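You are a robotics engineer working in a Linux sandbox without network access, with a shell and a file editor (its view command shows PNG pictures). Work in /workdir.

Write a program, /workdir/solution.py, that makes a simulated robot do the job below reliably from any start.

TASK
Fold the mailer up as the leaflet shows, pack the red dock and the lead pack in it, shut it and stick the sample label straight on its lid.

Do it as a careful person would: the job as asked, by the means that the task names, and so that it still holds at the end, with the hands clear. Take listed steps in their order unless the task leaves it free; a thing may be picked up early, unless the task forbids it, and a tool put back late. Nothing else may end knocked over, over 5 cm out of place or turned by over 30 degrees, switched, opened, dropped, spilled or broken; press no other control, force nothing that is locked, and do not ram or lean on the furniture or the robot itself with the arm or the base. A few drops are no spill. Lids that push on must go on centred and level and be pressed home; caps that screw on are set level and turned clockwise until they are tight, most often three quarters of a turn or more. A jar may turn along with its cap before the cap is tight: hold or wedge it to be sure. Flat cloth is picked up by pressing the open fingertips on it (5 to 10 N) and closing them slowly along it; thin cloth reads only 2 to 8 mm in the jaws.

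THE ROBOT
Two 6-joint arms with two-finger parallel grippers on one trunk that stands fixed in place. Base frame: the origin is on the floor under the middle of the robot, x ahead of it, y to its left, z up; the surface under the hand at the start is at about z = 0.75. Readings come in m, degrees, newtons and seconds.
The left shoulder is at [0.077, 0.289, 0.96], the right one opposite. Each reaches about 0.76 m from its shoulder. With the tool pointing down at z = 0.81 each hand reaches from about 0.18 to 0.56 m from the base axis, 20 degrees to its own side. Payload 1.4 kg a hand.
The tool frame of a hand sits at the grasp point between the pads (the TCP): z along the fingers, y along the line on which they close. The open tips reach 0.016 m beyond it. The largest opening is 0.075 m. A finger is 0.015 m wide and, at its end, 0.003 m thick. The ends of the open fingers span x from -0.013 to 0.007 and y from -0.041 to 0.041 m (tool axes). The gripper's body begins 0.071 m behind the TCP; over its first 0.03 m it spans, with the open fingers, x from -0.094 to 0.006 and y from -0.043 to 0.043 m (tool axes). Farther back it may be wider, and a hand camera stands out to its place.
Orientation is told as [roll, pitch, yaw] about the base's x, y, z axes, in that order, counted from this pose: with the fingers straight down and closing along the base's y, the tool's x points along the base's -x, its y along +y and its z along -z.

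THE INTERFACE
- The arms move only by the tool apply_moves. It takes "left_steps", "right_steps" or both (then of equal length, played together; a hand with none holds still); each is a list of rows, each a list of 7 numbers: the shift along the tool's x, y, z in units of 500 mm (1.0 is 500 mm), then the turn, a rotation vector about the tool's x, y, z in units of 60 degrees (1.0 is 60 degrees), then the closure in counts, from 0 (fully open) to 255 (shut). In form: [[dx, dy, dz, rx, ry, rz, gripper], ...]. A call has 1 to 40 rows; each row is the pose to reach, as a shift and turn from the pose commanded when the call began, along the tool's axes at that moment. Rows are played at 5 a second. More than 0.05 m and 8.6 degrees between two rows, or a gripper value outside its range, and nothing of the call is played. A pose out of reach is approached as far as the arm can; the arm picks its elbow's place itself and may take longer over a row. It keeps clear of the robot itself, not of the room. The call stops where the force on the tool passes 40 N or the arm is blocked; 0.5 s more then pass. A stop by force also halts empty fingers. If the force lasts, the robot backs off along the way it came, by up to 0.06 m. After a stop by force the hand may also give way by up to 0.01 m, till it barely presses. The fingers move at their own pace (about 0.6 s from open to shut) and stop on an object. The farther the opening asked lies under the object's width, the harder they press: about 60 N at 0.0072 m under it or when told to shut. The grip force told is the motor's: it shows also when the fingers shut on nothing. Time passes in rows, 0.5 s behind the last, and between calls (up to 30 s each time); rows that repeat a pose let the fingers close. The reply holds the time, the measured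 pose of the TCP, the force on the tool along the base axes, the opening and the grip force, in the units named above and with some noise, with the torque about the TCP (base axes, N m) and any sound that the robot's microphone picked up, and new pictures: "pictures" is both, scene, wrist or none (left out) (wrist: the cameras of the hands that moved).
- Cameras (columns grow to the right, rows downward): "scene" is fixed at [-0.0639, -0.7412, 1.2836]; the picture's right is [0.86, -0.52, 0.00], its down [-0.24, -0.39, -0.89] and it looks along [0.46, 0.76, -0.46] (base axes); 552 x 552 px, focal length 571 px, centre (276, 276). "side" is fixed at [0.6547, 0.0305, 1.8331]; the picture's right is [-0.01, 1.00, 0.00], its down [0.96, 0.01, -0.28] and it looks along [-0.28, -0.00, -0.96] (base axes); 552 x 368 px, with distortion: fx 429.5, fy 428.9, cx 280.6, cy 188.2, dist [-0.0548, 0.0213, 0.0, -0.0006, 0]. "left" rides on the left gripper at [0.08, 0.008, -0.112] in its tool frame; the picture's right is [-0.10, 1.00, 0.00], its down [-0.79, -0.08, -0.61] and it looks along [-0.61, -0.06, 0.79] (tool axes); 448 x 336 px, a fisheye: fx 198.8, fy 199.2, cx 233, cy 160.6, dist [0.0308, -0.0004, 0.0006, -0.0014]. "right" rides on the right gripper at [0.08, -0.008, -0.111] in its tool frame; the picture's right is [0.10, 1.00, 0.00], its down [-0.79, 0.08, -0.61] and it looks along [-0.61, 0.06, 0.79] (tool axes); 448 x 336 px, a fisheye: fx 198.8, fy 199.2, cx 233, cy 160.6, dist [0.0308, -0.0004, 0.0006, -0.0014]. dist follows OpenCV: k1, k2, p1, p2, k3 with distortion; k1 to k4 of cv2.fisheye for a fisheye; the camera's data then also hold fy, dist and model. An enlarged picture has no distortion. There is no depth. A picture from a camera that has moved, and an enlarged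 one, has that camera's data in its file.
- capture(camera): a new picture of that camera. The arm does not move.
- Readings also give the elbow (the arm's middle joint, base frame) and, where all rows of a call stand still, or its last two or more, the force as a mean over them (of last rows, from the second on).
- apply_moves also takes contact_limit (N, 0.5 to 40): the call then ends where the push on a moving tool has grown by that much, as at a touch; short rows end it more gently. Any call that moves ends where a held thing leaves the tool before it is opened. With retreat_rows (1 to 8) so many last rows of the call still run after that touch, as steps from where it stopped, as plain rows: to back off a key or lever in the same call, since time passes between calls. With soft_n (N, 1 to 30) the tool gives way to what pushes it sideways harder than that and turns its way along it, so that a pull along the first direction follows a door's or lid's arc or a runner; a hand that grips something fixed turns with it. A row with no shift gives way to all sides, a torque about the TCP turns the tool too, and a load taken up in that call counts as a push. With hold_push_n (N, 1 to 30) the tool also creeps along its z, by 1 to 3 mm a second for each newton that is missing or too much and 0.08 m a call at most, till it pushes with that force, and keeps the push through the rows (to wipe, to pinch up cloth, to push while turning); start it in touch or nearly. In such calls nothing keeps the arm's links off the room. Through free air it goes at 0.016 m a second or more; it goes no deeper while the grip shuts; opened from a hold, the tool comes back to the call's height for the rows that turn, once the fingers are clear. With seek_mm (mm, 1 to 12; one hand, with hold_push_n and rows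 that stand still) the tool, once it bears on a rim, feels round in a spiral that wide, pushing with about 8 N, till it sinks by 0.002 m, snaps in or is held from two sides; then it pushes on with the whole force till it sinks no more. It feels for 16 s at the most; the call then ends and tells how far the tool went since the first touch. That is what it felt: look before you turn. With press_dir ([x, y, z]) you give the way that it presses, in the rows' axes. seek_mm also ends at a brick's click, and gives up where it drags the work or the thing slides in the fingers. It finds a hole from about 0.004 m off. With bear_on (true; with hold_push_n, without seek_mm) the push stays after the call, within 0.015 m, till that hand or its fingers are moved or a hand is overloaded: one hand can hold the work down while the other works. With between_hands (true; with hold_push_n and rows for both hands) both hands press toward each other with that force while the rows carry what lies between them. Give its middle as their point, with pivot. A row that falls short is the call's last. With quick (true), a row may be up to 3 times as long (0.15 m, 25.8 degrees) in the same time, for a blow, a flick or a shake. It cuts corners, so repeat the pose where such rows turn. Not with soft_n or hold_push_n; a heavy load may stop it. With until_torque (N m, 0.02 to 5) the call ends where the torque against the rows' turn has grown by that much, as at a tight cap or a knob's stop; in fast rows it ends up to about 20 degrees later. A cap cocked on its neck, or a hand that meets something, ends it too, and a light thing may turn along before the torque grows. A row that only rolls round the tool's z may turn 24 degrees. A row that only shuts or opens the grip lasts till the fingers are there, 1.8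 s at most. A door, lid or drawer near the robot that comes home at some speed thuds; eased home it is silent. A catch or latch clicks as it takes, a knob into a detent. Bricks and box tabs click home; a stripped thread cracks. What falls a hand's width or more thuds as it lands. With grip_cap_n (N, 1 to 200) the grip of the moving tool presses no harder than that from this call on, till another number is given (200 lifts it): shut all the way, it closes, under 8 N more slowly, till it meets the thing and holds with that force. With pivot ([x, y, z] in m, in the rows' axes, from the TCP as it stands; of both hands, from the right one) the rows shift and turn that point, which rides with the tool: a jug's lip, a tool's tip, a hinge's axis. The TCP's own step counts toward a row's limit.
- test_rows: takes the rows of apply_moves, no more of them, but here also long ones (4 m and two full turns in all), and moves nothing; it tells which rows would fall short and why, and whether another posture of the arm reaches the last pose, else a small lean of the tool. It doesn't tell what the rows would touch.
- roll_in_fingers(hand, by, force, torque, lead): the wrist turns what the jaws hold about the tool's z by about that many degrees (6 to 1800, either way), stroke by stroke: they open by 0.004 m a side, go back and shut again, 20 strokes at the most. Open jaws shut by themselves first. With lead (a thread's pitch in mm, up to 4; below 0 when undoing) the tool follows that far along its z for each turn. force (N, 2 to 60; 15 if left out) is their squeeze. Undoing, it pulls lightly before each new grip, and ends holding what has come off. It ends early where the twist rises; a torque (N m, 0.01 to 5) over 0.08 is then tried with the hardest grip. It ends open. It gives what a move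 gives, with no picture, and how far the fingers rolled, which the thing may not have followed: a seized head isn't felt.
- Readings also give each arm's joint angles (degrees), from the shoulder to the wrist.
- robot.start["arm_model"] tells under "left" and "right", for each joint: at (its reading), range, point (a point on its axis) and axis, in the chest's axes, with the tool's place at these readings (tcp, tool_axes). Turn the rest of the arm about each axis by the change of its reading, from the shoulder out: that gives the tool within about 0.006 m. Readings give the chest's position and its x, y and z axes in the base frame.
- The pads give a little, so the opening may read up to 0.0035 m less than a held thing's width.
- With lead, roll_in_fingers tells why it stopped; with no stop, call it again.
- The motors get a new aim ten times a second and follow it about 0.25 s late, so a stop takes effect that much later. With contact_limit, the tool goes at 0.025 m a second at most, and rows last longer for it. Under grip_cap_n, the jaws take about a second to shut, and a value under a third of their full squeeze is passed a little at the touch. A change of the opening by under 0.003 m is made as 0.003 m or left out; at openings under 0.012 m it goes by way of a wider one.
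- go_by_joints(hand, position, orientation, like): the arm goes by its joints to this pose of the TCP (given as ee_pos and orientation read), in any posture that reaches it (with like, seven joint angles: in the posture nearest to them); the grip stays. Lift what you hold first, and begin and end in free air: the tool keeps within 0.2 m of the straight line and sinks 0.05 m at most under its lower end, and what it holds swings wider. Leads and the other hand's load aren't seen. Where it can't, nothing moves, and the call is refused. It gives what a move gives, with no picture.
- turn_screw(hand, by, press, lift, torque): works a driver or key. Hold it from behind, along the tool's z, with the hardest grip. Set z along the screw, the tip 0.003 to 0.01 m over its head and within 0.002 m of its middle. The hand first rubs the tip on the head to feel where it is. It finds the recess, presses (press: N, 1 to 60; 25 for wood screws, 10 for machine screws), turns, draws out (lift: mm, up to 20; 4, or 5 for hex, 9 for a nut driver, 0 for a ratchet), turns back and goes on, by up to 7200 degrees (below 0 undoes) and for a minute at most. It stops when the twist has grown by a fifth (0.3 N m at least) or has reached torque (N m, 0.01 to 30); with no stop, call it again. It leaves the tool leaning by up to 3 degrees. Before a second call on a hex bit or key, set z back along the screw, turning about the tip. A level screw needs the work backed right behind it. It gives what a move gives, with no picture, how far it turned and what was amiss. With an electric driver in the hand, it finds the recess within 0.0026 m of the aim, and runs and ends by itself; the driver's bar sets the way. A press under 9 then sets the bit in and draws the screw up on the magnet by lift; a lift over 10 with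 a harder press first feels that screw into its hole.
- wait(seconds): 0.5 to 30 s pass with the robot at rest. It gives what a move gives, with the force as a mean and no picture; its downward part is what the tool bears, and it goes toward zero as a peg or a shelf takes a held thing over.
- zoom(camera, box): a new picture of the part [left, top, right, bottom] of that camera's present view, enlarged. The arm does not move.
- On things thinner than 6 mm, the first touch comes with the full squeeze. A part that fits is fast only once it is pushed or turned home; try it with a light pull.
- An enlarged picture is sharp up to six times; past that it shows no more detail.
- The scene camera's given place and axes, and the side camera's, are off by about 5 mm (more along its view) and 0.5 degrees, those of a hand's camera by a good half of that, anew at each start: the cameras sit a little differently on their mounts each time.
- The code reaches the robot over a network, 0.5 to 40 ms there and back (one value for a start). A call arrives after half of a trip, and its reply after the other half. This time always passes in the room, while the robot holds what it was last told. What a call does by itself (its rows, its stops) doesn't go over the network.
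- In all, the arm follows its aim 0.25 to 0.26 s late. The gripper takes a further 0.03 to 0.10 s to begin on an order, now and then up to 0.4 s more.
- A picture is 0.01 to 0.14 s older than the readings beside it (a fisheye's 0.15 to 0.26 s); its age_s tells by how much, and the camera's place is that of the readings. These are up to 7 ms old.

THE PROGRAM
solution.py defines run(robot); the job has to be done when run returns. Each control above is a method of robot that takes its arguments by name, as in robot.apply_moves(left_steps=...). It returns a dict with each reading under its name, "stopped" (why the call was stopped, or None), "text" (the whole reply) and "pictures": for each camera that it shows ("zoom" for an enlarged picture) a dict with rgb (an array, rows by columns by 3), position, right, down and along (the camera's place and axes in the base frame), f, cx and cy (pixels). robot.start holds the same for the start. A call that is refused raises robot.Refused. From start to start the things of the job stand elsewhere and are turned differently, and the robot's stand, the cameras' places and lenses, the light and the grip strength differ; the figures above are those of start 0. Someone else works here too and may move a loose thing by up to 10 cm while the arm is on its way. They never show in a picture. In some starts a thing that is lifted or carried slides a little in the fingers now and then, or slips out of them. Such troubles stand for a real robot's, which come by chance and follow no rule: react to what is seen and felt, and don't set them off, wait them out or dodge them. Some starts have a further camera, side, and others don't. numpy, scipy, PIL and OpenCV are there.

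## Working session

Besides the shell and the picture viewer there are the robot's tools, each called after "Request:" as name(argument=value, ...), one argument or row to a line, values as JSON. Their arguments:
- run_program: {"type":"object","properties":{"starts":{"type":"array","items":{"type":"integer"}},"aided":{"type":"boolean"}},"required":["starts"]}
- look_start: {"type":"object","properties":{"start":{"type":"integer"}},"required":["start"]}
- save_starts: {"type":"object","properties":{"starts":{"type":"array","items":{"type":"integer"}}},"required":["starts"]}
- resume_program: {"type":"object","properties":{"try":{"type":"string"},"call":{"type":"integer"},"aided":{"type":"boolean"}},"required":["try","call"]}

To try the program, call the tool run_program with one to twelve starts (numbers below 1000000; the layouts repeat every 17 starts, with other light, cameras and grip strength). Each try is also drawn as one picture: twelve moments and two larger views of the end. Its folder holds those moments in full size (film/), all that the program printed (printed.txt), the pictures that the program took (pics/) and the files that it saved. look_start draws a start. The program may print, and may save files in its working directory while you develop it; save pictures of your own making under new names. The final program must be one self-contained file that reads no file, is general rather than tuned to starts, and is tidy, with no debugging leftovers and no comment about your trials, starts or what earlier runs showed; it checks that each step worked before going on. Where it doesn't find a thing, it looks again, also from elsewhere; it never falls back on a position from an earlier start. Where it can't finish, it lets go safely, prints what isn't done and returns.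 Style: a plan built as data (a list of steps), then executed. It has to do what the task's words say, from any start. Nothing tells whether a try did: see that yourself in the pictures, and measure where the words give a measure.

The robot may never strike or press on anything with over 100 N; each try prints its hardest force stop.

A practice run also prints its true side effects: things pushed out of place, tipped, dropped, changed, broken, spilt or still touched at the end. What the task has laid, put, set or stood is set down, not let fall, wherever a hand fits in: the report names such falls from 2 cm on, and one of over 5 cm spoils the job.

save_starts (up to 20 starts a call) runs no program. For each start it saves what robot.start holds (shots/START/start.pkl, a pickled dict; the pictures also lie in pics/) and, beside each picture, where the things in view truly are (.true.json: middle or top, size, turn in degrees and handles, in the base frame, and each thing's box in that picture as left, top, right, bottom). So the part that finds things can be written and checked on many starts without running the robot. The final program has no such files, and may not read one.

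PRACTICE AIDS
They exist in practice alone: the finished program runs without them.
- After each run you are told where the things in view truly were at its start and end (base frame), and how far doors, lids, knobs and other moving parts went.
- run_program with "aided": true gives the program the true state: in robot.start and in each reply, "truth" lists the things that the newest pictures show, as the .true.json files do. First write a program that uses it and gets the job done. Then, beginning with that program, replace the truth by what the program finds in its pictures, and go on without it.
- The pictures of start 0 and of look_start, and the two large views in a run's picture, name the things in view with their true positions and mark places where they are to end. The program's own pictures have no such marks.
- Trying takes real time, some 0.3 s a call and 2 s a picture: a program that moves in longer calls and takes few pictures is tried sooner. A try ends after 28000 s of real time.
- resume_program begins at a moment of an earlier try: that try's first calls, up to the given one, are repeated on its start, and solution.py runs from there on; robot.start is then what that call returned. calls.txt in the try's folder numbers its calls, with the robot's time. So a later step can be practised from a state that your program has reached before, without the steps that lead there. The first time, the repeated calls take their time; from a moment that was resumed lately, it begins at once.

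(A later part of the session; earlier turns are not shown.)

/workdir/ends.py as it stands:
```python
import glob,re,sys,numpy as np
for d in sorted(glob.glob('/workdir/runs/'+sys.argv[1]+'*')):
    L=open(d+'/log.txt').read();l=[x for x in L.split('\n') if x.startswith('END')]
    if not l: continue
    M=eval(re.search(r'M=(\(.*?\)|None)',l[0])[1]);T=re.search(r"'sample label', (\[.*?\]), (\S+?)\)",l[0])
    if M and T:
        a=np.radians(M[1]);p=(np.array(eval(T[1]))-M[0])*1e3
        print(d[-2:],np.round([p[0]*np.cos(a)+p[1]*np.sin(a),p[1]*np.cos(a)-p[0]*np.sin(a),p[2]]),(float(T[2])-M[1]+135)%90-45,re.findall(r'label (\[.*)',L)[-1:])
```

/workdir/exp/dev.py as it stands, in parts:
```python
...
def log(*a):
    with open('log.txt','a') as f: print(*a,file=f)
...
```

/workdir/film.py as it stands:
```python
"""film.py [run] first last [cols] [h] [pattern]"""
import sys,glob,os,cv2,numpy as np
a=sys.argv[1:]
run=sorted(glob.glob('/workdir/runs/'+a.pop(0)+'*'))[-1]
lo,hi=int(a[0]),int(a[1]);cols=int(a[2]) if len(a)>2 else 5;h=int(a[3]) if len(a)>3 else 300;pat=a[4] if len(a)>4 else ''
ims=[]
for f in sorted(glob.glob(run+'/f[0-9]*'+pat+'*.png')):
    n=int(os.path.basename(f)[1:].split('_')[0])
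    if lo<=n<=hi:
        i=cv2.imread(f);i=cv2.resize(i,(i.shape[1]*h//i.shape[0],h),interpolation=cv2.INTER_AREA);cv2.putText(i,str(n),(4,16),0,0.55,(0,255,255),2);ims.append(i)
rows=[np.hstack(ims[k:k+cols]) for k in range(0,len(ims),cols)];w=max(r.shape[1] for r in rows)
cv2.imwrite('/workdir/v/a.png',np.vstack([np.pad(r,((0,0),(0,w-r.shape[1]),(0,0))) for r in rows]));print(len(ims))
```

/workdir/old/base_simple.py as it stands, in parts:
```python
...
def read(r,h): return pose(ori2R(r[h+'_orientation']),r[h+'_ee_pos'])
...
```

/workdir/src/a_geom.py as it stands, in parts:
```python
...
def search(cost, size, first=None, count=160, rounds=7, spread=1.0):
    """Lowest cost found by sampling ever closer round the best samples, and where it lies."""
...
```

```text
truly, at the end (base frame, m): mailer middle [0.359, 0.001, 0.751], turned -93.0 degrees; red dock middle [0.369, 0.025, 0.776], turned -94.0 degrees; mailer inside top [0.363, 0.001, 0.752], turned -93.0 degrees; lead pack middle [0.359, -0.024, 0.762], turned -96.0 degrees; sample label middle [0.355, -0.018, 0.815], turned -92.0 degrees; sample tray middle [0.333, -0.362, 0.756], turned -75.0 degrees; mailer right wall top middle [0.354, -0.078, 0.815], turned to 90.9 degrees (shut 90.0, open 0.0); label feeder middle [0.467, 0.246, 0.787], turned -80.0 degrees; mailer left wall top middle [0.363, 0.079, 0.815], turned to 95.2 degrees (shut 90.0, open 0.0); mailer right front ear middle [0.325, -0.076, 0.782], turned to 89.5 degrees (shut 90.0, open 0.0); mailer right outer wall middle [0.354, -0.08, 0.783], turned to 89.6 degrees (shut 90.0, open 0.0); mailer left front ear middle [0.334, 0.081, 0.782], turned to 89.5 degrees (shut 90.0, open 0.0); mailer right inner wall middle [0.355, -0.075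, 0.784], turned to 88.5 degrees (shut 90.0, open 0.0); mailer right lid wing middle [0.355, -0.069, 0.79], turned to 95.9 degrees (shut 90.0, open 0.0); mailer left outer wall middle [0.363, 0.082, 0.783], turned to 89.6 degrees (shut 90.0, open 0.0); mailer right back ear middle [0.382, -0.079, 0.781], turned to 89.5 degrees (shut 90.0, open 0.0)
truly, parts that move: mailer left front ear turns from 90 (shut) to 0 (open) degrees: -0 at the start, -8.9 to 145.4 on the way, 89.5 at the end; mailer front wall turns from 90 (shut) to 0 (open) degrees: 0 at the start, 0 to 142.4 on the way, 89.4 at the end; mailer left outer wall turns from 90 (shut) to 0 (open) degrees: -0 at the start, -0 to 92.9 on the way, 89.6 at the end; mailer left wall top turns from 90 (shut) to 0 (open) degrees: -0 at the start, -0 to 96.3 on the way, 95.2 at the end; mailer right back ear turns from 90 (shut) to 0 (open) degrees: 0 at the start, -27.7 to 149.1 on the way, 89.5 at the end; mailer left inner wall turns from 90 (shut) to 0 (open) degrees: -0 at the start, -0 to 127.6 on the way, 84.2 at the end; mailer left back ear turns from 90 (shut) to 0 (open) degrees: 0 at the start, -27.7 to 150.3 on the way, 89.5 at the end; mailer right front ear turns from 90 (shut) to 0 (open) degrees: -0 at the start, -8.9 to 150.5 on the way, 89.5 at the end
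While trying to raise the front wall: the left hand lost its way.
While trying to lift a wing: the right hand lost its way.
While trying to pack the dock: a move fell short: out of reach.

start 81: the program ran to its end; ended at 1232 s after 713 calls; force stops 0; side effects: none; picture: runs/089_start81/film.png
truly, at the start (base frame, m): mailer middle [0.408, 0.088, 0.751], turned -99.0 degrees; red dock middle [0.361, -0.295, 0.778], turned -69.0 degrees; mailer inside top [0.412, 0.087, 0.752], turned -99.0 degrees; lead pack middle [0.449, -0.267, 0.764], turned -75.0 degrees; sample label middle [0.302, 0.393, 0.825], turned -52.0 degrees; mailer right inner wall middle [0.378, -0.09, 0.751], turned to -0.0 degrees (shut 90.0, open 0.0); mailer front wall middle [0.326, 0.102, 0.751], turned to 0.0 degrees (shut 90.0, open 0.0); mailer right wall top middle [0.384, -0.057, 0.751], turned to -0.0 degrees (shut 90.0, open 0.0); mailer left front ear middle [0.344, 0.201, 0.751], turned to -0.0 degrees (shut 90.0, open 0.0); mailer right front ear middle [0.311, 0.002, 0.751], turned to -0.0 degrees (shut 90.0, open 0.0); mailer right outer wall middle [0.389, -0.023, 0.751], turned to -0.0 degrees (shut 90.0, open 0.0); sample tray middle [0.404, -0.282, 0.756], turned -72.0 degrees; mailer left outer wall middle [0.426, 0.2, 0.751], turned to -0.0 degrees (shut 90.0, open 0.0); mailer left wall top middle [0.432, 0.233, 0.751], turned to -0.0 degrees (shut 90.0, open 0.0); mailer right back ear middle [0.472, -0.025, 0.751], turned to 0.0 degrees (shut 90.0, open 0.0); mailer left inner wall middle [0.438, 0.266, 0.751], turned to -0.0 degrees (shut 90.0, open 0.0)
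truly, at the end (base frame, m): mailer middle [0.381, 0.004, 0.751], turned -88.0 degrees; mailer inside top [0.385, 0.004, 0.752], turned -88.0 degrees; lead pack middle [0.381, -0.02, 0.762], turned -87.0 degrees; sample label middle [0.377, -0.017, 0.814], turned -87.0 degrees; label feeder middle [0.336, 0.419, 0.787], turned -52.0 degrees; sample tray middle [0.404, -0.282, 0.756], turned -72.0 degrees; mailer right wall top middle [0.384, -0.075, 0.815], turned to 90.6 degrees (shut 90.0, open 0.0); mailer left wall top middle [0.377, 0.083, 0.815], turned to 94.8 degrees (shut 90.0, open 0.0); mailer right front ear middle [0.355, -0.076, 0.782], turned to 89.5 degrees (shut 90.0, open 0.0); mailer right outer wall middle [0.384, -0.077, 0.783], turned to 89.6 degrees (shut 90.0, open 0.0); mailer left front ear middle [0.349, 0.082, 0.782], turned to 89.5 degrees (shut 90.0, open 0.0); mailer right inner wall middle [0.384, -0.072, 0.784], turned to 88.7 degrees (shut 90.0, open 0.0); mailer right lid wing middle [0.384, -0.066, 0.789], turned to 94.5 degrees (shut 90.0, open 0.0); mailer left outer wall middle [0.377, 0.085, 0.783], turned to 89.6 degrees (shut 90.0, open 0.0); mailer left inner wall middle [0.378, 0.08, 0.783], turned to 84.5 degrees (shut 90.0, open 0.0); mailer left lid wing middle [0.378, 0.074, 0.789], turned to 96.8 degrees (shut 90.0, open 0.0)
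truly, parts that move: mailer right inner wall turns from 90 (shut) to 0 (open) degrees: -0 at the start, -0 to 140.6 on the way, 88.7 at the end; mailer front wall turns from 90 (shut) to 0 (open) degrees: 0 at the start, 0 to 145 on the way, 89.4 at the end; mailer right wall top turns from 90 (shut) to 0 (open) degrees: -0 at the start, -2.1 to 90.9 on the way, 90.6 at the end; mailer left front ear turns from 90 (shut) to 0 (open) degrees: -0 at the start, -14.1 to 147.5 on the way, 89.5 at the end; mailer right front ear turns from 90 (shut) to 0 (open) degrees: -0 at the start, -14.1 to 149.8 on the way, 89.5 at the end; mailer right outer wall turns from 90 (shut) to 0 (open) degrees: -0 at the start, -0 to 90.4 on the way, 89.6 at the end; mailer left outer wall turns from 90 (shut) to 0 (open) degrees: -0 at the start, -0 to 90.5 on the way, 89.6 at the end; mailer left wall top turns from 90 (shut) to 0 (open) degrees: -0 at the start, -1.7 to 96.2 on the way, 94.8 at the end
While trying to kink the left flap: the left hand lost its way.
While trying to kink the right flap: the right hand lost its way.
While trying to kink the right flap: the right hand lost its way.
While trying to kink the right flap: the right hand lost its way.

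start 85: the program ran to its end; ended at 1193 s after 695 calls; force stops 0; side effects: none; picture: runs/089_start85/film.png
truly, at the start (base frame, m): mailer middle [0.377, 0.041, 0.751], turned -106.0 degrees; red dock middle [0.244, -0.265, 0.778], turned -106.0 degrees; mailer inside top [0.381, 0.04, 0.752], turned -106.0 degrees; lead pack middle [0.332, -0.296, 0.764], turned -112.0 degrees; sample label middle [0.466, 0.32, 0.825], turned -70.0 degrees; mailer right inner wall middle [0.327, -0.133, 0.751], turned to -0.0 degrees (shut 90.0, open 0.0); mailer right wall top middle [0.336, -0.1, 0.751], turned to -0.0 degrees (shut 90.0, open 0.0); mailer right outer wall middle [0.346, -0.067, 0.751], turned to -0.0 degrees (shut 90.0, open 0.0); mailer right front ear middle [0.271, -0.033, 0.751], turned to -0.0 degrees (shut 90.0, open 0.0); sample tray middle [0.286, -0.28, 0.756], turned -109.0 degrees; mailer right back ear middle [0.427, -0.078, 0.751], turned to 0.0 degrees (shut 90.0, open 0.0); mailer front wall middle [0.297, 0.064, 0.751], turned to 0.0 degrees (shut 90.0, open 0.0); mailer left front ear middle [0.326, 0.161, 0.751], turned to -0.0 degrees (shut 90.0, open 0.0); mailer left outer wall middle [0.407, 0.15, 0.751], turned to -0.0 degrees (shut 90.0, open 0.0); mailer right lid wing middle [0.51, -0.096, 0.751], turned to 0.0 degrees (shut 90.0, open 0.0); mailer back wall middle [0.457, 0.019, 0.751], turned to -0.0 degrees (shut 90.0, open 0.0)
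truly, at the end (base frame, m): mailer middle [0.389, -0.055, 0.751], turned -82.0 degrees; red dock middle [0.39, -0.028, 0.776], turned -79.0 degrees; mailer inside top [0.393, -0.055, 0.752], turned -82.0 degrees; lead pack middle [0.399, -0.078, 0.762], turned -81.0 degrees; sample label middle [0.396, -0.074, 0.815], turned -82.0 degrees; sample tray middle [0.286, -0.279, 0.756], turned -109.0 degrees; mailer right wall top middle [0.4, -0.133, 0.815], turned to 95.1 degrees (shut 90.0, open 0.0); mailer right front ear middle [0.371, -0.137, 0.782], turned to 89.5 degrees (shut 90.0, open 0.0); mailer right outer wall middle [0.4, -0.135, 0.783], turned to 89.6 degrees (shut 90.0, open 0.0); mailer right lid wing middle [0.399, -0.124, 0.789], turned to 95.6 degrees (shut 90.0, open 0.0); mailer right inner wall middle [0.4, -0.13, 0.783], turned to 84.3 degrees (shut 90.0, open 0.0); label feeder middle [0.506, 0.335, 0.787], turned -69.0 degrees; mailer right back ear middle [0.428, -0.129, 0.781], turned to 89.5 degrees (shut 90.0, open 0.0); mailer left wall top middle [0.379, 0.023, 0.815], turned to 90.8 degrees (shut 90.0, open 0.0); mailer front wall middle [0.338, -0.062, 0.783], turned to 89.4 degrees (shut 90.0, open 0.0); mailer tuck flap middle [0.34, -0.062, 0.783], turned to 88.6 degrees (shut 90.0, open 0.0)
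truly, parts that move: mailer right inner wall turns from 90 (shut) to 0 (open) degrees: -0 at the start, -0 to 138.8 on the way, 84.3 at the end; mailer right wall top turns from 90 (shut) to 0 (open) degrees: -0 at the start, -0 to 96.3 on the way, 95.1 at the end; mailer right outer wall turns from 90 (shut) to 0 (open) degrees: -0 at the start, -0 to 90.4 on the way, 89.6 at the end; mailer right front ear turns from 90 (shut) to 0 (open) degrees: -0 at the start, -10.1 to 152.4 on the way, 89.5 at the end; mailer right back ear turns from 90 (shut) to 0 (open) degrees: 0 at the start, -44 to 152.7 on the way, 89.5 at the end; mailer front wall turns from 90 (shut) to 0 (open) degrees: 0 at the start, 0 to 143 on the way, 89.4 at the end; mailer left front ear turns from 90 (shut) to 0 (open) degrees: -0 at the start, -10.1 to 150.1 on the way, 89.5 at the end; mailer left outer wall turns from 90 (shut) to 0 (open) degrees: -0 at the start, -0 to 92.3 on the way, 89.6 at the end
While trying to lift a wing: the right hand lost its way.
While trying to pack the dock: the dock is not where it was.
While trying to pack the dock: the dock is not where it was.

start 86: the program ran to its end; ended at 1192 s after 714 calls; force stops 0; side effects: none; picture: runs/089_start86/film.png
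truly, at the start (base frame, m): mailer middle [0.475, 0.033, 0.751], turned -146.0 degrees; red dock middle [0.435, -0.323, 0.778], turned 87.0 degrees; mailer inside top [0.477, 0.03, 0.752], turned -146.0 degrees; lead pack middle [0.342, -0.313, 0.764], turned 81.0 degrees; sample label middle [0.56, 0.38, 0.825], turned -138.0 degrees; sample tray middle [0.39, -0.318, 0.756], turned 84.0 degrees; dustpan middle [0.181, 0.803, 0.88], turned -12.0 degrees; label feeder middle [0.589, 0.348, 0.787], turned -138.0 degrees
truly, at the end (base frame, m): mailer middle [0.452, 0.019, 0.751], turned -113.0 degrees; red dock middle [0.462, 0.044, 0.776], turned 69.0 degrees; mailer inside top [0.455, 0.018, 0.752], turned -113.0 degrees; lead pack middle [0.45, -0.004, 0.762], turned 68.0 degrees; sample label middle [0.56, 0.38, 0.825], turned -138.0 degrees; sample tray middle [0.39, -0.318, 0.756], turned 84.0 degrees; mailer right wall top middle [0.421, -0.053, 0.815], turned to 91.1 degrees (shut 90.0, open 0.0); mailer right lid wing middle [0.419, -0.043, 0.825], turned to 94.9 degrees (shut 90.0, open 0.0); mailer tuck flap middle [0.401, 0.041, 0.856], turned to 69.3 degrees (shut 90.0, open 0.0); mailer right outer wall middle [0.42, -0.055, 0.783], turned to 89.6 degrees (shut 90.0, open 0.0); mailer right front ear middle [0.395, -0.042, 0.781], turned to 89.5 degrees (shut 90.0, open 0.0); mailer right inner wall middle [0.422, -0.05, 0.784], turned to 88.2 degrees (shut 90.0, open 0.0); mailer left lid wing middle [0.474, 0.085, 0.825], turned to 98.2 degrees (shut 90.0, open 0.0); mailer right back ear middle [0.447, -0.064, 0.781], turned to 89.5 degrees (shut 90.0, open 0.0); mailer left front ear middle [0.457, 0.103, 0.781], turned to 89.5 degrees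 (shut 90.0, open 0.0); mailer left wall top middle [0.483, 0.092, 0.815], turned to 94.8 degrees (shut 90.0, open 0.0)
truly, parts that move: mailer right inner wall turns from 90 (shut) to 0 (open) degrees: -0 at the start, -0.1 to 140 on the way, 88.2 at the end; mailer front wall turns from 90 (shut) to 0 (open) degrees: 0 at the start, 0 to 160.7 on the way, 90.9 at the end; mailer right lid wing turns from 90 (shut) to 0 (open) degrees: 0 at the start, 0 to 167.3 on the way, 94.9 at the end; mailer right front ear turns from 90 (shut) to 0 (open) degrees: -0 at the start, -69 to 153.3 on the way, 89.5 at the end; mailer right back ear turns from 90 (shut) to 0 (open) degrees: 0 at the start, -23.3 to 153.8 on the way, 89.5 at the end; mailer right wall top turns from 90 (shut) to 0 (open) degrees: -0 at the start, -1.5 to 91.5 on the way, 91.1 at the end; mailer left front ear turns from 90 (shut) to 0 (open) degrees: -0 at the start, -69 to 145.8 on the way, 89.5 at the end; mailer right outer wall turns from 90 (shut) to 0 (open) degrees: -0 at the start, -0 to 90.4 on the way, 89.6 at the end
While trying to raise the front wall: the left hand lost its way.
While trying to raise the front wall: the left hand lost its way.
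While trying to lift a wing: the right hand lost its way.
Stopped: no try to shut the lid worked. Not done: shut the lid, stick the label on, press the label down.
```

```bash
cd /workdir && python3 ends.py 089; for s in 75 86; do echo "--- $s"; awk '/## stand the lid/{p=1} p' runs/089_start$s/log.txt | awk '/## shut/{n++} n<=2' | grep -v "^     [0-9]* @.* zzz" | tail -42 | tr -s ' ' | cut -c1-135; done
```

```text
75 [ 44. 381.  74.] 33.0 []
77 [ -2. -20.  63.] 0.0 ['[ 1.8 -1.9 -1.6 -0.9 -1.9  0.4]']
78 [ -9. -11.  63.] -2.0 ['[-7.4 13.5 -2.5 -0.4 -1.7 -1.7]']
79 [ -3. -19.  64.] 1.0 ['[ 2.5 -0.8 -1.  -1.2 -0.3  0.1]']
80 [-34. 489.  74.] 10.0 []
81 [ -5. -21.  63.] 1.0 ['[-3.3 -5.7 -0.8 -1.1 -1.9  0.4]']
82 [ -2. -18.  63.] 1.0 ['[-1.7  6.5  0.6 -0.7 -1.6  0.4]']
85 [  4. -20.  64.] 0.0 ['[ 9.  -4.1 -0.6 -1.9 -2.  -0.2]']
86 [-42. 375.  74.] -25.0 []
89 [ -2. -21.  64.] 0.0 ['[ 2.5  2.  -1.7 -0.4 -1.3  0.4]']
--- 75
## stand the lid up
 plan right 0 0.18 [ 1.7 -0.4 0.3 2.1 -0.3 0.2] 0.0 [0. 0. 0.]
 near 0.54 [ 3.9 -2.7 1. ] [ 0. -0.8 0.9]
 3 @561 [ 0. -1. 4.] [0.] -38 [-40] 90/89/98/96 w 0 0
 4 @562 [ 5. -1. 3.] [0.3] -18 [-21] 90/89/98/96 w 0 0
 5 @563 [ 6. -1. 6.] [-0.2] 0 [-2] 90/89/98/96 w 0 0
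 6 @564 [ 2. -1. 7.] [-0.9] 19 [17] 90/89/98/96 w 0 0
 7 @565 [-1. 0. 2.] [-1.3] 36 [36] 90/89/98/96 w 0 0
== @572 t995 q0.56/1 back=90 BEL=90 BER=90 front=90 FEL=90 FER=90 IL=90(84) IR=90 lid=9 OL=90 OR=90 TL=90(95) TR=90 tuck=82 WL=99 WR=10
## shut the lid
 plan left 0.04 [0.8 0.1]
 near 0.63 [ 1.6 -2.5 -0.3] [ 0.3 0.4 -0.2]
 2 @578 [ 2. -1. -4.] [0. 0.] 9/111 [9, 116] 90/91/98/96 w 57 55
 3 @580 [ 4. -2. 3.] [ 0.4 -1.2] 21/114 [12, 116] 90/90/98/96 w 34 34
 4 @582 [ 2. -1. 0.] [ 0.7 -0.6] 29/114 [24, 117] 90/90/98/96 w 34 34
 5 @584 [ 5. -1. 1.] [ 1. -0.7] 44/114 [38, 119] 90/90/98/96 w 34 35
 6 @586 [-0. -0. -0.] [ 1.8 -1.3] 56/114 [50, 120] 90/90/98/96 w 35 36
 7 @588 [-3. 1. -1.] [ 1.7 -1.3] 63/114 [59, 118] 90/90/98/96 w 38 39
 8 @590 [-11. 0. -7.] [] 55/107 [64, 108] 90/91/98/96 w 58 58
 9 @592 [-7. 0. -3.] [] 69/84 [72, 103] 90/91/98/96 w 75 75
 10 @594 [-3. -1. -0.] [] 83/76 [82, 96] 90/91/98/96 w 75 75
 11 @596 [-6. -1. -4.] [] 86/68 [90, 90] 91/91/98/96 w 75 75
 12 @598 [-5. -1. -2.] [] 87/59 [90, 90] 91/91/98/96 w 75 75
== @605 t1039 q0.60/1 back=90 BEL=90 BER=90 front=90 FEL=90 FER=90 IL=90(84) IR=90 lid=54(88?) OL=90 OR=90 TL=90(95) TR=90 tuck=65(51?)
## shut the lid
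 plan left 0.0 [-0. 0.]
 near 0.57 [ 1.3 -3. 0.3] [ 1.3 -0.7 -0.4]
 2 @609 [ 6. -4. 3.] [0. 0.] 56/104 [54, 116] 91/90/98/96 w 57 55
 3 @611 [-3. -0. -0.] [ 0.9 -0.1] 62/100 [57, 116] 91/90/98/96 w 40 40
 4 @613 [-1. -0. 1.] [0.2 0.5] 66/97 [59, 118] 91/90/98/96 w 40 39
 5 @615 [-0. 1. 1.] [] 70/84 [64, 108] 91/90/98/96 w 58 58
 6 @617 [-2. -0. 1.] [] 76/83 [72, 103] 91/90/98/96 w 75 75
 7 @619 [-1. -1. -0.] [] 84/78 [82, 96] 91/90/98/96 w 75 75
 8 @621 [-5. -1. -4.] [] 87/66 [90, 90] 91/90/98/96 w 75 75
 9 @623 [-4. -1. -2.] [] 87/55 [90, 90] 91/90/98/96 w 75 75
== @630 t1077 q0.63/1 back=90 BEL=90 BER=90 front=90 FEL=90 FER=90 IL=90(84) IR=90 lid=54(88?) OL=90 OR=90 TL=90(95) TR=90 tuck=65(48?)
--- 86
## stand the lid up
 plan right 0 0.15 [ 2. 0. -0.1 2. 0.1 1. ] 0.0 [-0.1 -0.1 0. ]
 near 0.86 [-1.6 -2. -3.2] [0.3 0.6 0.3]
 3 @616 [ 0. -0. 1.] [0.] -34 [-38] 90/90/98/95 w 0 0
 4 @617 [3. 1. 4.] [0.1] -16 [-20] 90/90/98/95 w 0 0
 5 @618 [3. 0. 4.] [-0.2] 2 [-1] 90/90/98/95 w 0 0
 6 @619 [1. 0. 3.] [-0.5] 19 [17] 90/90/98/95 w 0 0
 7 @620 [-1. 1. 5.] [-0.8] 38 [36] 90/90/98/95 w 0 0
== @627 t1066 q0.68/1 back=90 BEL=90 BER=90 front=90 FEL=90 FER=90 IL=90(84) IR=90 lid=9 OL=90 OR=90 TL=90(95) TR=90 tuck=80 WL=99 WR=9
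## shut the lid
 plan right 0.02 [ 1.5 -0.1]
 near 0.49 [ 0. -0.9 3.9] [-1.5 0.9 -0.5]
 2 @633 [ 2. 2. -4.] [0. 0.] 9/114 [9, 116] 90/90/98/95 w 57 55
 3 @635 [-2. 3. 5.] [ 0.3 -0.8] 27/112 [12, 116] 90/90/98/95 w 34 34
 4 @637 [-1. 3. 5.] [-0.1 0.4] 39/107 [24, 117] 90/91/98/95 w 34 34
 5 @639 [-1. 0. 1.] [-0.4 1.5] 51/101 [38, 119] 90/91/98/95 w 34 35
 6 @641 [-2. -3. -5.] [-0.7 1.8] 58/100 [50, 120] 90/91/98/95 w 34 36
 7 @643 [-0. -5. -6.] [-0.7 0.7] 66/91 [59, 118] 90/91/98/95 w 38 39
 8 @645 [-3. 0. -0.] [] 73/86 [64, 108] 90/91/98/95 w 58 58
 9 @647 [-7. 1. 0.] [] 79/83 [72, 103] 90/91/98/95 w 74 75
 10 @649 [-9. 1. -3.] [] 85/73 [82, 96] 90/91/98/95 w 75 75
 11 @651 [-13. 1. -7.] [] 87/64 [90, 90] 91/91/98/95 w 75 75
 12 @653 [-13. 2. -4.] [] 87/57 [90, 90] 91/91/98/95 w 75 75
== @660 t1108 q0.76/1 back=90 BEL=90 BER=90 front=90 FEL=90 FER=90 IL=90(84) IR=90 lid=55(88?) OL=90 OR=90 TL=90(95) TR=90 tuck=68(49?)
## shut the lid
 plan left 0.0 [-0. -0.]
 near 0.79 [ 0.5 -1.7 -0.6] [ 0.1 -0.5 -0.3]
 2 @664 [9. 2. 4.] [0. 0.] 57/103 [55, 116] 91/91/98/95 w 56 55
 3 @666 [-3. 2. -1.] [ 1.1 -0.3] 61/101 [58, 116] 91/91/98/95 w 41 40
 4 @668 [-3. 0. -2.] [ 0.8 -0.2] 62/99 [59, 118] 91/91/98/95 w 39 39
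 5 @670 [-1. 0. 1.] [] 68/87 [64, 108] 91/91/98/95 w 57 58
 6 @672 [-1. -0. 2.] [] 76/86 [72, 103] 91/91/98/95 w 74 75
 7 @674 [-0. -1. 1.] [] 84/79 [82, 96] 91/91/98/95 w 74 75
 8 @676 [-5. -2. -3.] [] 87/64 [90, 90] 91/91/98/95 w 74 75
 9 @678 [-3. -2. -1.] [] 87/55 [90, 90] 91/91/98/95 w 74 75
== @685 t1144 q0.75/1 back=90 BEL=90 BER=90 front=90 FEL=90 FER=90 IL=90(84) IR=90 lid=55(88?) OL=90 OR=90 TL=90(95) TR=90 tuck=67(47?)
```

```bash
cd /workdir && cat > lids.py <<'EOF'
import sys,glob,re
for d in sorted(sum((glob.glob('runs/%s*'%p) for p in sys.argv[1:]),[])):
    try: t=open(d+'/log.txt').read()
    except: continue
    parts=t.split('## ')
    for i,p in enumerate(parts):
        if p.startswith('shut the lid'):
            prev=re.findall(r' M (\S+ \S+ \S+)',parts[i-1]);after=re.findall(r' M (\S+ \S+ \S+)',p)
            near=re.search(r'near (\S+) (\[.*?\])',p);hand=re.search(r'plan (\w)',p)
            print(d[5:].replace('start',''),hand and hand[1],near and [round(float(x)) for x in near[2][1:-1].split()],' '.join(re.findall(r'\] (-?\d+/-?\d+) \[',p)),'|',prev[-1:],after[-1:])
            if '-1' not in sys.argv: break
EOF
python3 lids.py 083 089; rm -f v/a.png; python3 film.py 089_start86 630 648 4 300 scene
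```

```text
083_58 l [0, -2, 0] 8/109 24/114 27/114 44/114 54/114 63/113 62/107 70/104 83/96 91/88 91/88 | ['383 8 2'] ['385 11 2']
083_59 r [0, -3, 4] 9/113 26/114 32/114 46/114 58/114 65/114 63/107 69/105 83/96 91/88 91/88 | ['377 8 -1'] ['372 6 -6']
083_60 l [0, 0, 0] 8/110 21/114 27/114 45/114 54/114 62/114 63/107 71/104 82/97 91/88 91/88 | ['384 16 -1'] ['386 16 0']
083_61 l [-2, -1, 1] 8/110 17/114 28/114 45/114 56/114 62/114 62/107 72/104 83/96 91/88 92/88 | ['370 69 -7'] ['375 67 -7']
083_62 r [-2, 2, 2] 9/114 20/114 28/114 46/114 55/114 63/114 63/107 72/104 84/95 91/88 92/88 | ['364 -84 10'] ['365 -86 8']
083_64 r [0, 1, 1] 9/109 12/126 23/123 36/122 46/127 54/126 56/107 61/107 80/98 91/89 91/89 | ['377 1 2'] ['365 -1 -2']
083_68 l [-2, -2, 4] 9/114 26/113 34/110 48/104 55/106 65/106 69/105 78/100 88/92 91/88 91/88 | ['371 -1 -2'] ['380 2 -6']
083_69 r [-2, 3, 1] 8/108 30/114 29/114 43/114 56/113 60/112 64/106 72/103 84/95 91/89 91/89 | ['449 -9 -30'] ['453 -15 -30']
083_71 r [-1, -1, 2] 8/110 14/128 24/126 38/123 50/123 56/123 62/107 68/106 82/97 91/88 91/88 | ['406 24 -15'] ['396 25 -20']
083_73 l [-1, -2, 0] 9/113 19/114 26/114 42/114 54/114 61/114 61/107 70/105 84/96 91/89 91/89 | ['398 63 6'] ['401 66 5']
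089_75 l [2, -2, 0] 9/111 21/114 29/114 44/114 56/114 63/114 55/107 69/84 83/76 86/68 87/59 | ['381 68 -2'] ['389 67 -3']
089_77 r [0, 0, 1] 10/109 25/114 27/114 47/114 56/114 63/113 63/107 70/105 84/96 91/88 91/88 | ['378 -9 0'] ['373 -9 -4']
089_78 l [3, 1, 3] 7/109 14/122 27/116 41/117 47/125 59/120 60/107 71/104 86/94 92/90 92/90 | ['383 41 -17'] ['374 42 -12']
089_79 r [-1, -1, 2] 8/110 21/114 28/114 45/114 55/114 63/114 63/107 68/105 84/95 91/88 91/88 | ['364 -4 0'] ['356 -5 -4']
089_81 r [0, 0, 0] 10/113 25/113 31/112 44/110 56/113 61/110 65/106 74/102 85/94 91/88 91/88 | ['379 -4 -2'] ['385 -1 1']
089_82 l [1, -2, 0] 10/114 22/112 31/109 46/105 57/104 68/98 68/86 76/85 84/76 87/58 88/54 | ['399 139 -11'] ['409 139 -11']
089_83 r [-2, 0, 2] 10/114 23/114 28/114 48/114 54/114 62/111 64/107 72/103 84/95 91/89 91/88 | ['341 -82 3'] ['347 -76 3']
089_85 l [-3, 2, 0] 10/113 16/114 28/114 46/114 62/114 63/112 63/107 71/104 83/96 91/88 91/88 | ['389 -44 11'] ['395 -41 10']
089_86 r [0, -1, 4] 9/114 27/112 39/107 51/101 58/100 66/91 73/86 79/83 85/73 87/64 87/57 | ['416 29 -29'] ['431 18 -23']
089_87 r [2, 0, 1] 9/111 23/114 31/114 46/114 55/114 64/113 65/106 73/103 85/95 91/88 91/88 | ['399 -4 1'] ['395 -8 -4']
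089_89 r [-3, 0, 1] 10/114 24/114 28/114 45/114 54/114 60/112 66/106 73/103 85/95 91/88 91/88 | ['369 72 -20'] ['376 68 -19']
8
```

View /workdir/v/a.png

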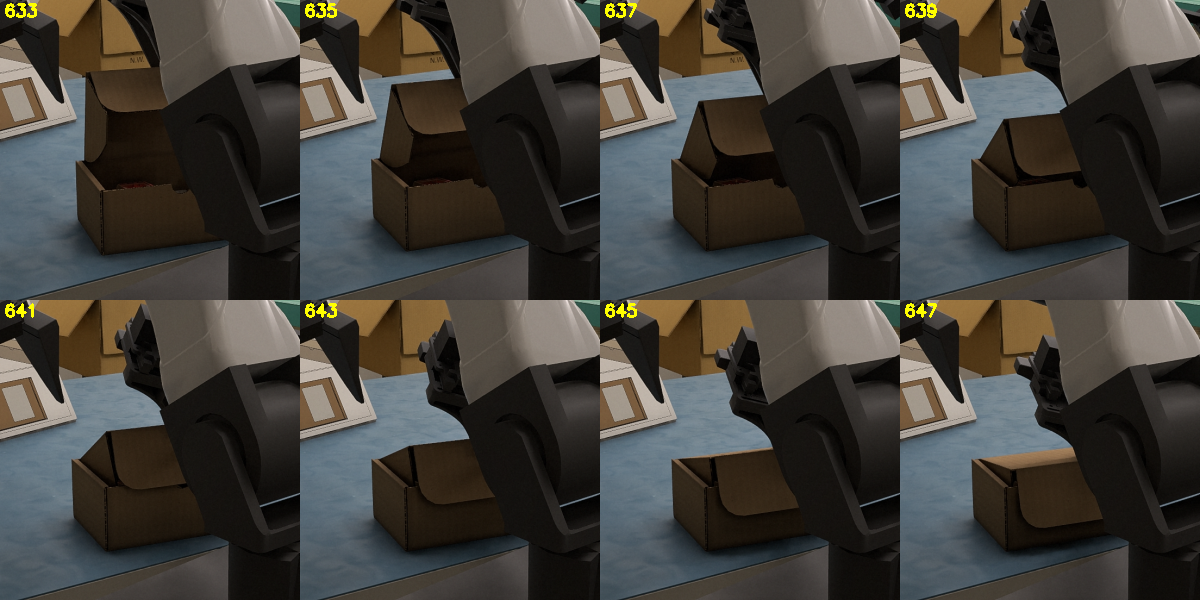

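```bash
cd /workdir && python3 lids.py 089_start82 -1; grep -n "^##\|^==\|place\|TROUBLE" runs/089_start80/log.txt | tr -s ' ' | sed 's/BEL=90 //;s/FEL=90 //;s/OL=90 //;s/TL=90(94) //;s/IL=90(86) //' | awk '/roll in the left/{p=1} p' | cut -c1-150 | paste -sd' ' | sed 's/ [0-9]*:## /\n/g' | cut -c1-190 | head -40
```

```text
089_82 l [1, -2, 0] 10/114 22/112 31/109 46/105 57/104 68/98 68/86 76/85 84/76 87/58 88/54 | ['399 139 -11'] ['409 139 -11']
089_82 l [-1, 0, -7] 56/104 56/110 60/110 65/106 73/103 83/96 91/88 92/88 | ['409 139 -11'] ['412 138 -11']
089_82 l [-4, 3, 2] 86/93 91/89 90/89 90/89 91/88 92/88 92/88 | ['412 138 -11'] ['425 134 -11']
176:## roll in the left wall 178: place 3.9 2.2 2.06 [0.388 0.02 ] -12 183:== @321 t563 q0.77/1 back=82 BEL=83 BER=87 front=87 FER=90 IL=25 lid=-54 TL=2 WL=43 M 388 22 -12
roll in the left wall 189: place 3.6 2.9 0.02 [0.384 0.004] -13 210:== @379 t635 q0.70/1 back=90(87?) BER=87 front=90(86?) FER=80 IL=90 lid=-57(-54?) TL=90 WL=43 M 389 19 -13
kink the right flap 220:== @395 t661 q0.73/1 back=90 BER=87 front=90 FER=79 IL=90 IR=28(24) lid=-57(-54?) TL=90 WL=42 M 387 19 -13
roll in the right wall 223: place 8.0 2.9 1.23 [0.409 0.069] -13 228:== @407 t695 q0.75/1 back=90 BER=87 front=90 FER=79 IL=90 IR=27(24) lid=-57 TL=90 WL=43 M 409 68 -14
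roll in the right wall 234: place 7.0 5.5 0.19 [0.408 0.065] -13 255:== @451 t784 q0.73/1 back=90 BER=73(68) front=90 FER=88(52) IL=90 IR=30(62) lid=-56 TL=90 TR=32(-0) WL=44(41) M 407 70 -1
fold in the right back ear 264:== @467 t813 q0.77/1 back=90 BER=93 front=90 FER=53 IL=90 IR=29(62) lid=-56 TL=90 TR=33(-0) WL=43 M 407 70 -14
fold in the right front ear 273:== @484 t843 q0.76/1 back=90 BER=93 front=90 FER=91 IL=90 IR=28(62) lid=-56 TL=90 TR=34(-0) WL=43 M 408 69 -14
roll in the right wall 276: place 2.5 5.6 0.24 [0.405 0.05 ] 2 281:== @495 t874 q0.74/1 back=90 BER=93 front=90 FER=91 IL=90 IR=27(62) lid=-56 TL=90 TR=36(-0) WL=42 M 402 48 2
roll in the right wall 314:== @551 t968 q0.77/1 back=90 BER=93 front=90 FER=84 IL=90 IR=33(64) lid=-56 TL=90 TR=30(1) WL=42 M 419 13 4
roll in the right wall 337:== @585 t1033 q0.68/1 back=90 BER=93 front=90 FER=84 IL=90 IR=34(66) lid=-56 OR=6(2) TL=90 TR=30(1) WL=47(41) M 434 -21 -1
roll in the right wall 359:== @617 t1095 q0.77/1 back=90 BER=74 front=90 FER=60 IL=90(85) IR=37(66) lid=-56 TR=29(1) WL=42 M 432 -26 -1
fold in the right back ear 367:== @632 t1124 q0.79/1 back=90 BER=94 front=90 FER=59 IL=90(85) IR=37(66) lid=-56 TR=28(1) WL=42 M 432 -26 -1
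fold in the right front ear 376:== @647 t1154 q0.80/1 back=90 BER=94 front=90 FER=93 IL=90(85) IR=38(66) lid=-57 TR=28(1) WL=42 M 432 -25 -1
roll in the right wall 399:== @680 t1218 q0.76/1 back=90 BER=83(73) front=90 FER=60 IL=90(85) IR=37(66) lid=-56 TR=29(1) WL=43 M 430 -20 -2
fold in the right front ear 408:== @695 t1248 q0.79/1 back=90 BER=74 front=90 FER=91 IL=90(85) IR=37(66) lid=-56 TR=29(1) WL=43 M 429 -20 -2
fold in the right back ear 416:== @709 t1275 q0.80/1 back=90 BER=92 front=90 FER=91 IL=90(85) IR=37(66) lid=-56 TR=28(1) WL=42 M 430 -21 -2
roll in the right wall 439:== @742 t1338 q0.74/1 back=90 BER=74 front=90 FER=100(56) IL=90(85) IR=35(66) lid=-56 TR=30(1) WL=42 M 423 -17 -4
fold in the right back ear 447:== @756 t1366 q0.77/1 back=90 BER=96 front=90 FER=58 IR=35(66) lid=-56 TR=30(1) WL=42 M 423 -16 -4
fold in the right front ear 456:== @771 t1395 q0.78/1 back=90 BER=96 front=90 FER=88 IR=36(66) lid=-57 TR=30(1) WL=42 M 423 -17 -4
roll in the right wall 480:== @805 t1461 q0.72/1 back=90 BER=91 front=90 FER=60 IR=36(66) lid=-55(-57?) TR=31(1) WL=42 M 418 -9 -6
fold in the right front ear 489:== @821 t1491 q0.72/1 back=90 BER=90 front=90 FER=86 IR=36(66) lid=-56 TR=30(1) WL=42 M 418 -9 -6
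```

```bash
cd /workdir && sed -n '233,254p;282,313p' runs/089_start80/log.txt | tr -s ' ' | sed 's# 9./9./.. *# #' | cut -c1-110; grep -n "^LIFTING\|^ROLLING" -B1 -A1 src/i_fold.py; grep -n "def side_folds" -A6 src/*.py;  grep -n "def on_face" -A8 src/*.py; sed -n '/^def handles/,/^def side_folds/p' src/i_fold.py
```

```text
 plan right 3 0.76 [ 0.2 -0. 0.1] 0.67 [-3. 0.6]
 place 7.0 5.5 0.19 [0.408 0.065] -13
 near 0.75 [ 1. -0.9 -0.8] [ 0.4 0.6 -0.1]
 4 @422 [-4. -3. -5.] [0. 0.] 9/9/47 [4, 12, 48] 91/88/41/1 w 0 0
 5 @423 [0. 1. 1.] [ 0.5 -1.3] 14/14/62 [26, 12, 44] 90/88/41/1 w 0 0
 6 @424 [2. 4. 3.] [ 0.3 -0.9] 12/11/72 [50, 12, 42] 90/88/41/1 w 30 30
 7 @425 [3. 5. 4.] [ 0.7 -0.8] 6/11/94 [72, 12, 42] 90/88/41/1 w 64 64
 8 @426 [6. 3. 6.] [ 1.8 -1.1] 8/10/126 [86, 12, 48] 91/88/41/1 w 64 64
 9 @427 [ 3. -3. -0.] [-0.2] 0/10/62 [90, 12, 61] 91/88/41/1 w 58 58
 10 @428 [ 4. -6. -0.] [-0.2] 0/10/62 [90, 12, 79] 91/88/41/1 w 54 52
 11 @429 [ 6. -9. 1.] [-0.2] 0/-0/62 [90, 12, 100] 91/88/41/1 w 46 46
 12 @430 [ 7. -6. 2.] [0.] 0/-0/62 [90, 12, 125] 91/88/41/1 w 36 36
 13 @431 [ 2. -6. -1.] [0.4] 0/-0/62 [90, 32, 125] 91/88/41/1 w 26 26
 14 @432 [ 5. -3. 7.] [0.3] 0/-0/62 [90, 55, 125] 91/88/41/1 w 2 2
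 15 @433 [3. 2. 2.] [] 0/-0/62 [90, 90, 90] 91/88/41/1 w 2 2
 16 @434 [3. 4. 4.] [] 0/-0/62 [90, 90, 90] 91/88/41/1 w 2 2
 17 @435 [2. 6. 5.] [] 0/-0/62 [90, 90, 90] 91/88/41/1 w 2 2
 18 @436 [6. 9. 8.] [] 0/-0/62 [90, 90, 90] 91/88/41/1 w 2 2
 again any 0/-0/62 91/88/41/1
 again any 0/-0/62 91/88/41/1
 again any 0/-0/62 91/88/41/1
 again any 0/-0/62 91/88/41/1
 find dock 1.2
 find label 2.6
 find pack 2.1
## roll in the right wall
 plan right 0 0.42 [0. 0. 0.] 0.28 [-1.7 1. ]
 near 0.36 [-10.1 -9.3 -0.4] [0.7 0.2 0.4]
 4 @511 [-2. -3. -4.] [0. 0.] 6/8/118 [4, 12, 58] 91/88/41/1 w 0 0
 5 @512 [-1. -2. -0.] [-0.4 -0.5] 0/1/81 [26, 12, 58] 91/88/41/1 w 0 0
 6 @513 [1. 2. 2.] [-1. -0.2] 0/1/81 [50, 12, 58] 91/88/41/1 w 30 30
 7 @514 [3. 4. 0.] [-0.6 -0.1] 0/1/81 [72, 12, 58] 91/88/41/1 w 64 64
 8 @515 [9. 1. 5.] [ 0.4 -0.6] 0/1/81 [86, 12, 58] 91/88/41/1 w 64 64
 9 @516 [ 3. -9. -2.] [0.3] 0/1/81 [90, 12, 61] 91/88/41/1 w 58 58
 10 @517 [ 6. -8. 2.] [-0.] 0/1/81 [90, 12, 79] 91/88/41/1 w 52 52
 11 @518 [ 8. -11. 2.] [0.3] 0/1/81 [90, 12, 100] 91/88/41/1 w 48 46
 12 @519 [ 6. -8. 1.] [0.6] 0/1/81 [90, 12, 125] 91/88/41/1 w 36 36
 13 @520 [ 6. -7. 3.] [0.8] 0/1/81 [90, 32, 125] 91/88/41/1 w 26 26
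 14 @521 [ 4. -6. 7.] [1.3] 0/1/81 [90, 55, 125] 91/88/41/1 w 3 2
 15 @522 [2. 1. 5.] [] 0/1/81 [90, 90, 90] 91/88/41/1 w 3 2
 16 @523 [4. 3. 3.] [] 0/1/81 [90, 90, 90] 91/88/41/1 w 3 2
 17 @524 [5. 4. 4.] [] 0/1/81 [90, 90, 90] 91/88/41/1 w 3 2
 18 @525 [10. 7. 10.] [] 0/1/81 [90, 90, 90] 91/88/41/1 w 3 2
 again any 1/1/81 91/88/41/1
 again any 1/1/81 91/88/41/1
 again any 1/1/81 91/88/41/1
 again any 1/1/81 91/88/41/1
TIPPED 0.73
 plan left 0.0 [0. 0. 0.]
 near 0.94 [-2.8 2.2 -0.4] [ 0.7 0.9 -0.5]
 2 @543 [1. 0. 1.] [] -99 [] 91/89/41/1 w 0 0
 3 @544 [ 3. -3. 5.] [] -99 [] 91/89/41/1 w 0 0
 4 @545 [ 3. -1. 2.] [] -99 [] 91/89/41/1 w 0 0
 5 @546 [ 2. -3. 4.] [] -99 [] 91/89/41/1 w 0 0
389-# Lifting a side: the outer wall's angle, both upper creases', the hand's lean outward, the opening (mm), and the push inward and upward.
390:LIFTING = [(4, 60, 32, 0, 0.9, 1.6), (26, 56, 32, 0, 0.6, 1.2), (50, 54, 34, 30, 0.4, 0.8), (72, 54, 38, 64, 0.3, 0.2), (86, 60, 40, 64, 0.6, -0.8)]
391-# Rolling it in: both upper creases, the outer fingertip's height, the hand's lean outward and toward the robot, the opening, and the push.
392:ROLLING = [(73, 50, 32, 23, 58, 1.5, -1.6), (91, 49, 20, 24, 52, 1.8, -2), (112, 43, 10, 27, 46, 1.8, -2.2),
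393-           (137, 30, 5, 31, 36, 1.6, -2.4), (157, 17, 0, 35, 26, 1.2, -2.4), (180, 16, 0, 36, 2, 1.2, -2)]
src/i_fold.py:384:def side_folds(side, outer, rolled):
src/i_fold.py-385-    top = max(12, rolled - 125)
src/i_fold.py-386-    return {'outer ' + side: outer, 'top ' + side: top, 'inner ' + side: rolled - top}
src/i_fold.py-387-
src/i_fold.py-388-
src/i_fold.py-389-# Lifting a side: the outer wall's angle, both upper creases', the hand's lean outward, the opening (mm), and the push inward and upward.
src/i_fold.py-390-LIFTING = [(4, 60, 32, 0, 0.9, 1.6), (26, 56, 32, 0, 0.6, 1.2), (50, 54, 34, 30, 0.4, 0.8), (72, 54, 38, 64, 0.3, 0.2), (86, 60, 40, 64, 0.6, -0.8)]
src/i_fold.py:221:def on_face(room, panel, spot, folds):
src/i_fold.py-222-    """The part of a key that puts the fingers against a panel's outer face."""
src/i_fold.py-223-    T = panel_pose(room, panel, folds)
src/i_fold.py-224-    return dict(point=apply(T, spot), toward=T[:3, 2], against=PANEL_SLABS[list(PANELS).index(panel)] @ inv(T))
src/i_fold.py-225-
src/i_fold.py-226-
src/i_fold.py-227-def pressing(arm, room, panel, spot, peak, force, axes, slide=(), reach=0.07, freedom=1.0, lead=15, beside=()):
src/i_fold.py-228-    """The shut fingers, turned like axes(angle), push a standing panel at spot(angle) round its crease, to the peak angle and back."""
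src/i_fold.py-229-    rest = room.folds[panel]
def handles(rig):
    """The raised panels that a hand can move the mailer by."""
    return [(arm, panel, spot) for arm in rig.arms.values()
            for panel, spot, least in (('front', mm(-96, arm.s * 28, 0.8), 35), ('wing ' + arm.hand, mm(170, arm.s * 104, 0.8), 26))
            if not arm.load and rig.room.folds[panel] > least and rig.room.folds['lid' if panel == 'front' else 'back'] < 15]


def carry(rig, M):
    """Slides the mailer to another place, or as far toward it as a hand reaches."""
    room = rig.room
    room.carried += 1
    for share in (1, 0.6, 0.3):
        moves, strokes = blend(np.eye(4), inv(room.M) @ M, [share / 2, share]), []
        for arm, panel, spot in handles(rig):
            crease = PANELS[panel][2]
            for camera in (crease, -crease):
                pads = from_above(room, panel, spot, camera, at_ease(arm, room.M, spot, 0.3)[:, 2])
                there = dict(pads, moved=moves[-1], folds={'floor': moves[-1]})
                parts = ([key(opening=0.024, back=back, **pads) for back in (0.06, 0.0)], [key(**pads)] * 4,
                         [key(ways=[EX, EY], **dict(pads, moved=D, folds={'floor': D})) for D in moves],
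                         [key(**there)] + [key(opening=0.024, back=back, step=0.01, **there) for back in (0.0, 0.0, 0.06)])
                strokes.append(Stroke(arm, room.M, parts, ([15 * panel_pose(room, panel)[:3, 2]], ()), (panel,), reach=0.04))
        if (stroke := best_of(strokes, room)).tight < 0.85:
            break
    play_alone(rig, stroke)
    room.M = room.M @ moves[-1]


def best_place(room, strokes, tight, also=(), leeway=1.0):
    """Where the mailer lies free and one of the strokes has room, and also one of each further list, near where both hands work at ease.

    Gives that place, its cost, and the cost of staying so tight."""
    rim = placed_edges(all_poses(np.eye(4), room.folds), slice(None, None, 2))[0]
    fixtures, middle, scale = np.array([BODY['trunk'], *room.things.values()]), [0.375, 0, 0], leeway * np.array([0.04, 0.05, 8])
    here = (np.r_[room.M[:2, 3], yaw_of(room.M)] - middle) / scale

    def place(X):
        return flat_pose(*(middle + scale * X[..., :3]).T)

    def from_things(X):
        return slab_distances(fixtures, apply(place(X), rim[None])).min((0, 2))
    apart_here = from_things(here[None])[0]

    def cramped(stroke, X, choices):
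        return 20 * stroke.tightness(choices, room, moves=place(X) @ inv(room.M)).max(0) ** 2

    def lying(X):
        on_way = [from_things(here + t * (X - here)) + max(0.022 - apart_here - 0.025 * t, 0) for t in (0.15, 0.3, 0.5, 0.75)]
        apart = np.min([from_things(X), *on_way], 0)
        from_edge = room.free_bench(apply(place(X), rim[None, rim[:, 2] < 0.03])).min(1)
        lacking = np.maximum([(0.022 - apart) / 0.008, (0.01 - apart) / 0.002, (0.018 - from_edge) / 0.005], 0)
        further = sum(np.min([cramped(stroke, X, np.tile(stroke.x, (len(X), 1))) for stroke in group], 0) for group in also)
        return (lacking ** 2).sum(0) + (X ** 2).sum(1) + further
    first, found = search(lying, 3, here / 2, count=20, rounds=4, spread=1.5)[1], []
    for stroke in strokes:
        def cost(X):
            return lying(X[:, :3]) + cramped(stroke, X, X[:, 3:]) + 10 * X[:, 3:] ** 2 @ stroke.price
        found.append(search(cost, 3 + stroke.size, np.r_[first, np.zeros(stroke.size)], count=24, rounds=6))
    lowest, x = min(found, key=lambda result: result[0])
    log('   place', round(lowest, 1), round(lying(here[None])[0], 1), round(tight, 2), place(x)[:2, 3], round(yaw_of(place(x))))  # DEV
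    return place(x), lowest, lying(here[None])[0] + 20 * tight ** 2


def make_room(rig, strokes, tight):
    """Moves the mailer to where the strokes are less tight. False if it lies well enough, or as well as it can."""
    if tight < (0.9 if rig.room.placed else 0.6) or rig.room.carried >= 2 or not handles(rig):
        return False
    M, lowest, staying = best_place(rig.room, strokes, tight if tight > 0.9 else min(stroke.tight for stroke in strokes))
    if better := lowest < staying - 1.5 and max(np.divide(gap(M, rig.room.M), (0.012, 4))) > 1:
        carry(rig, M)
    return better


def side_folds(side, outer, rolled):
```

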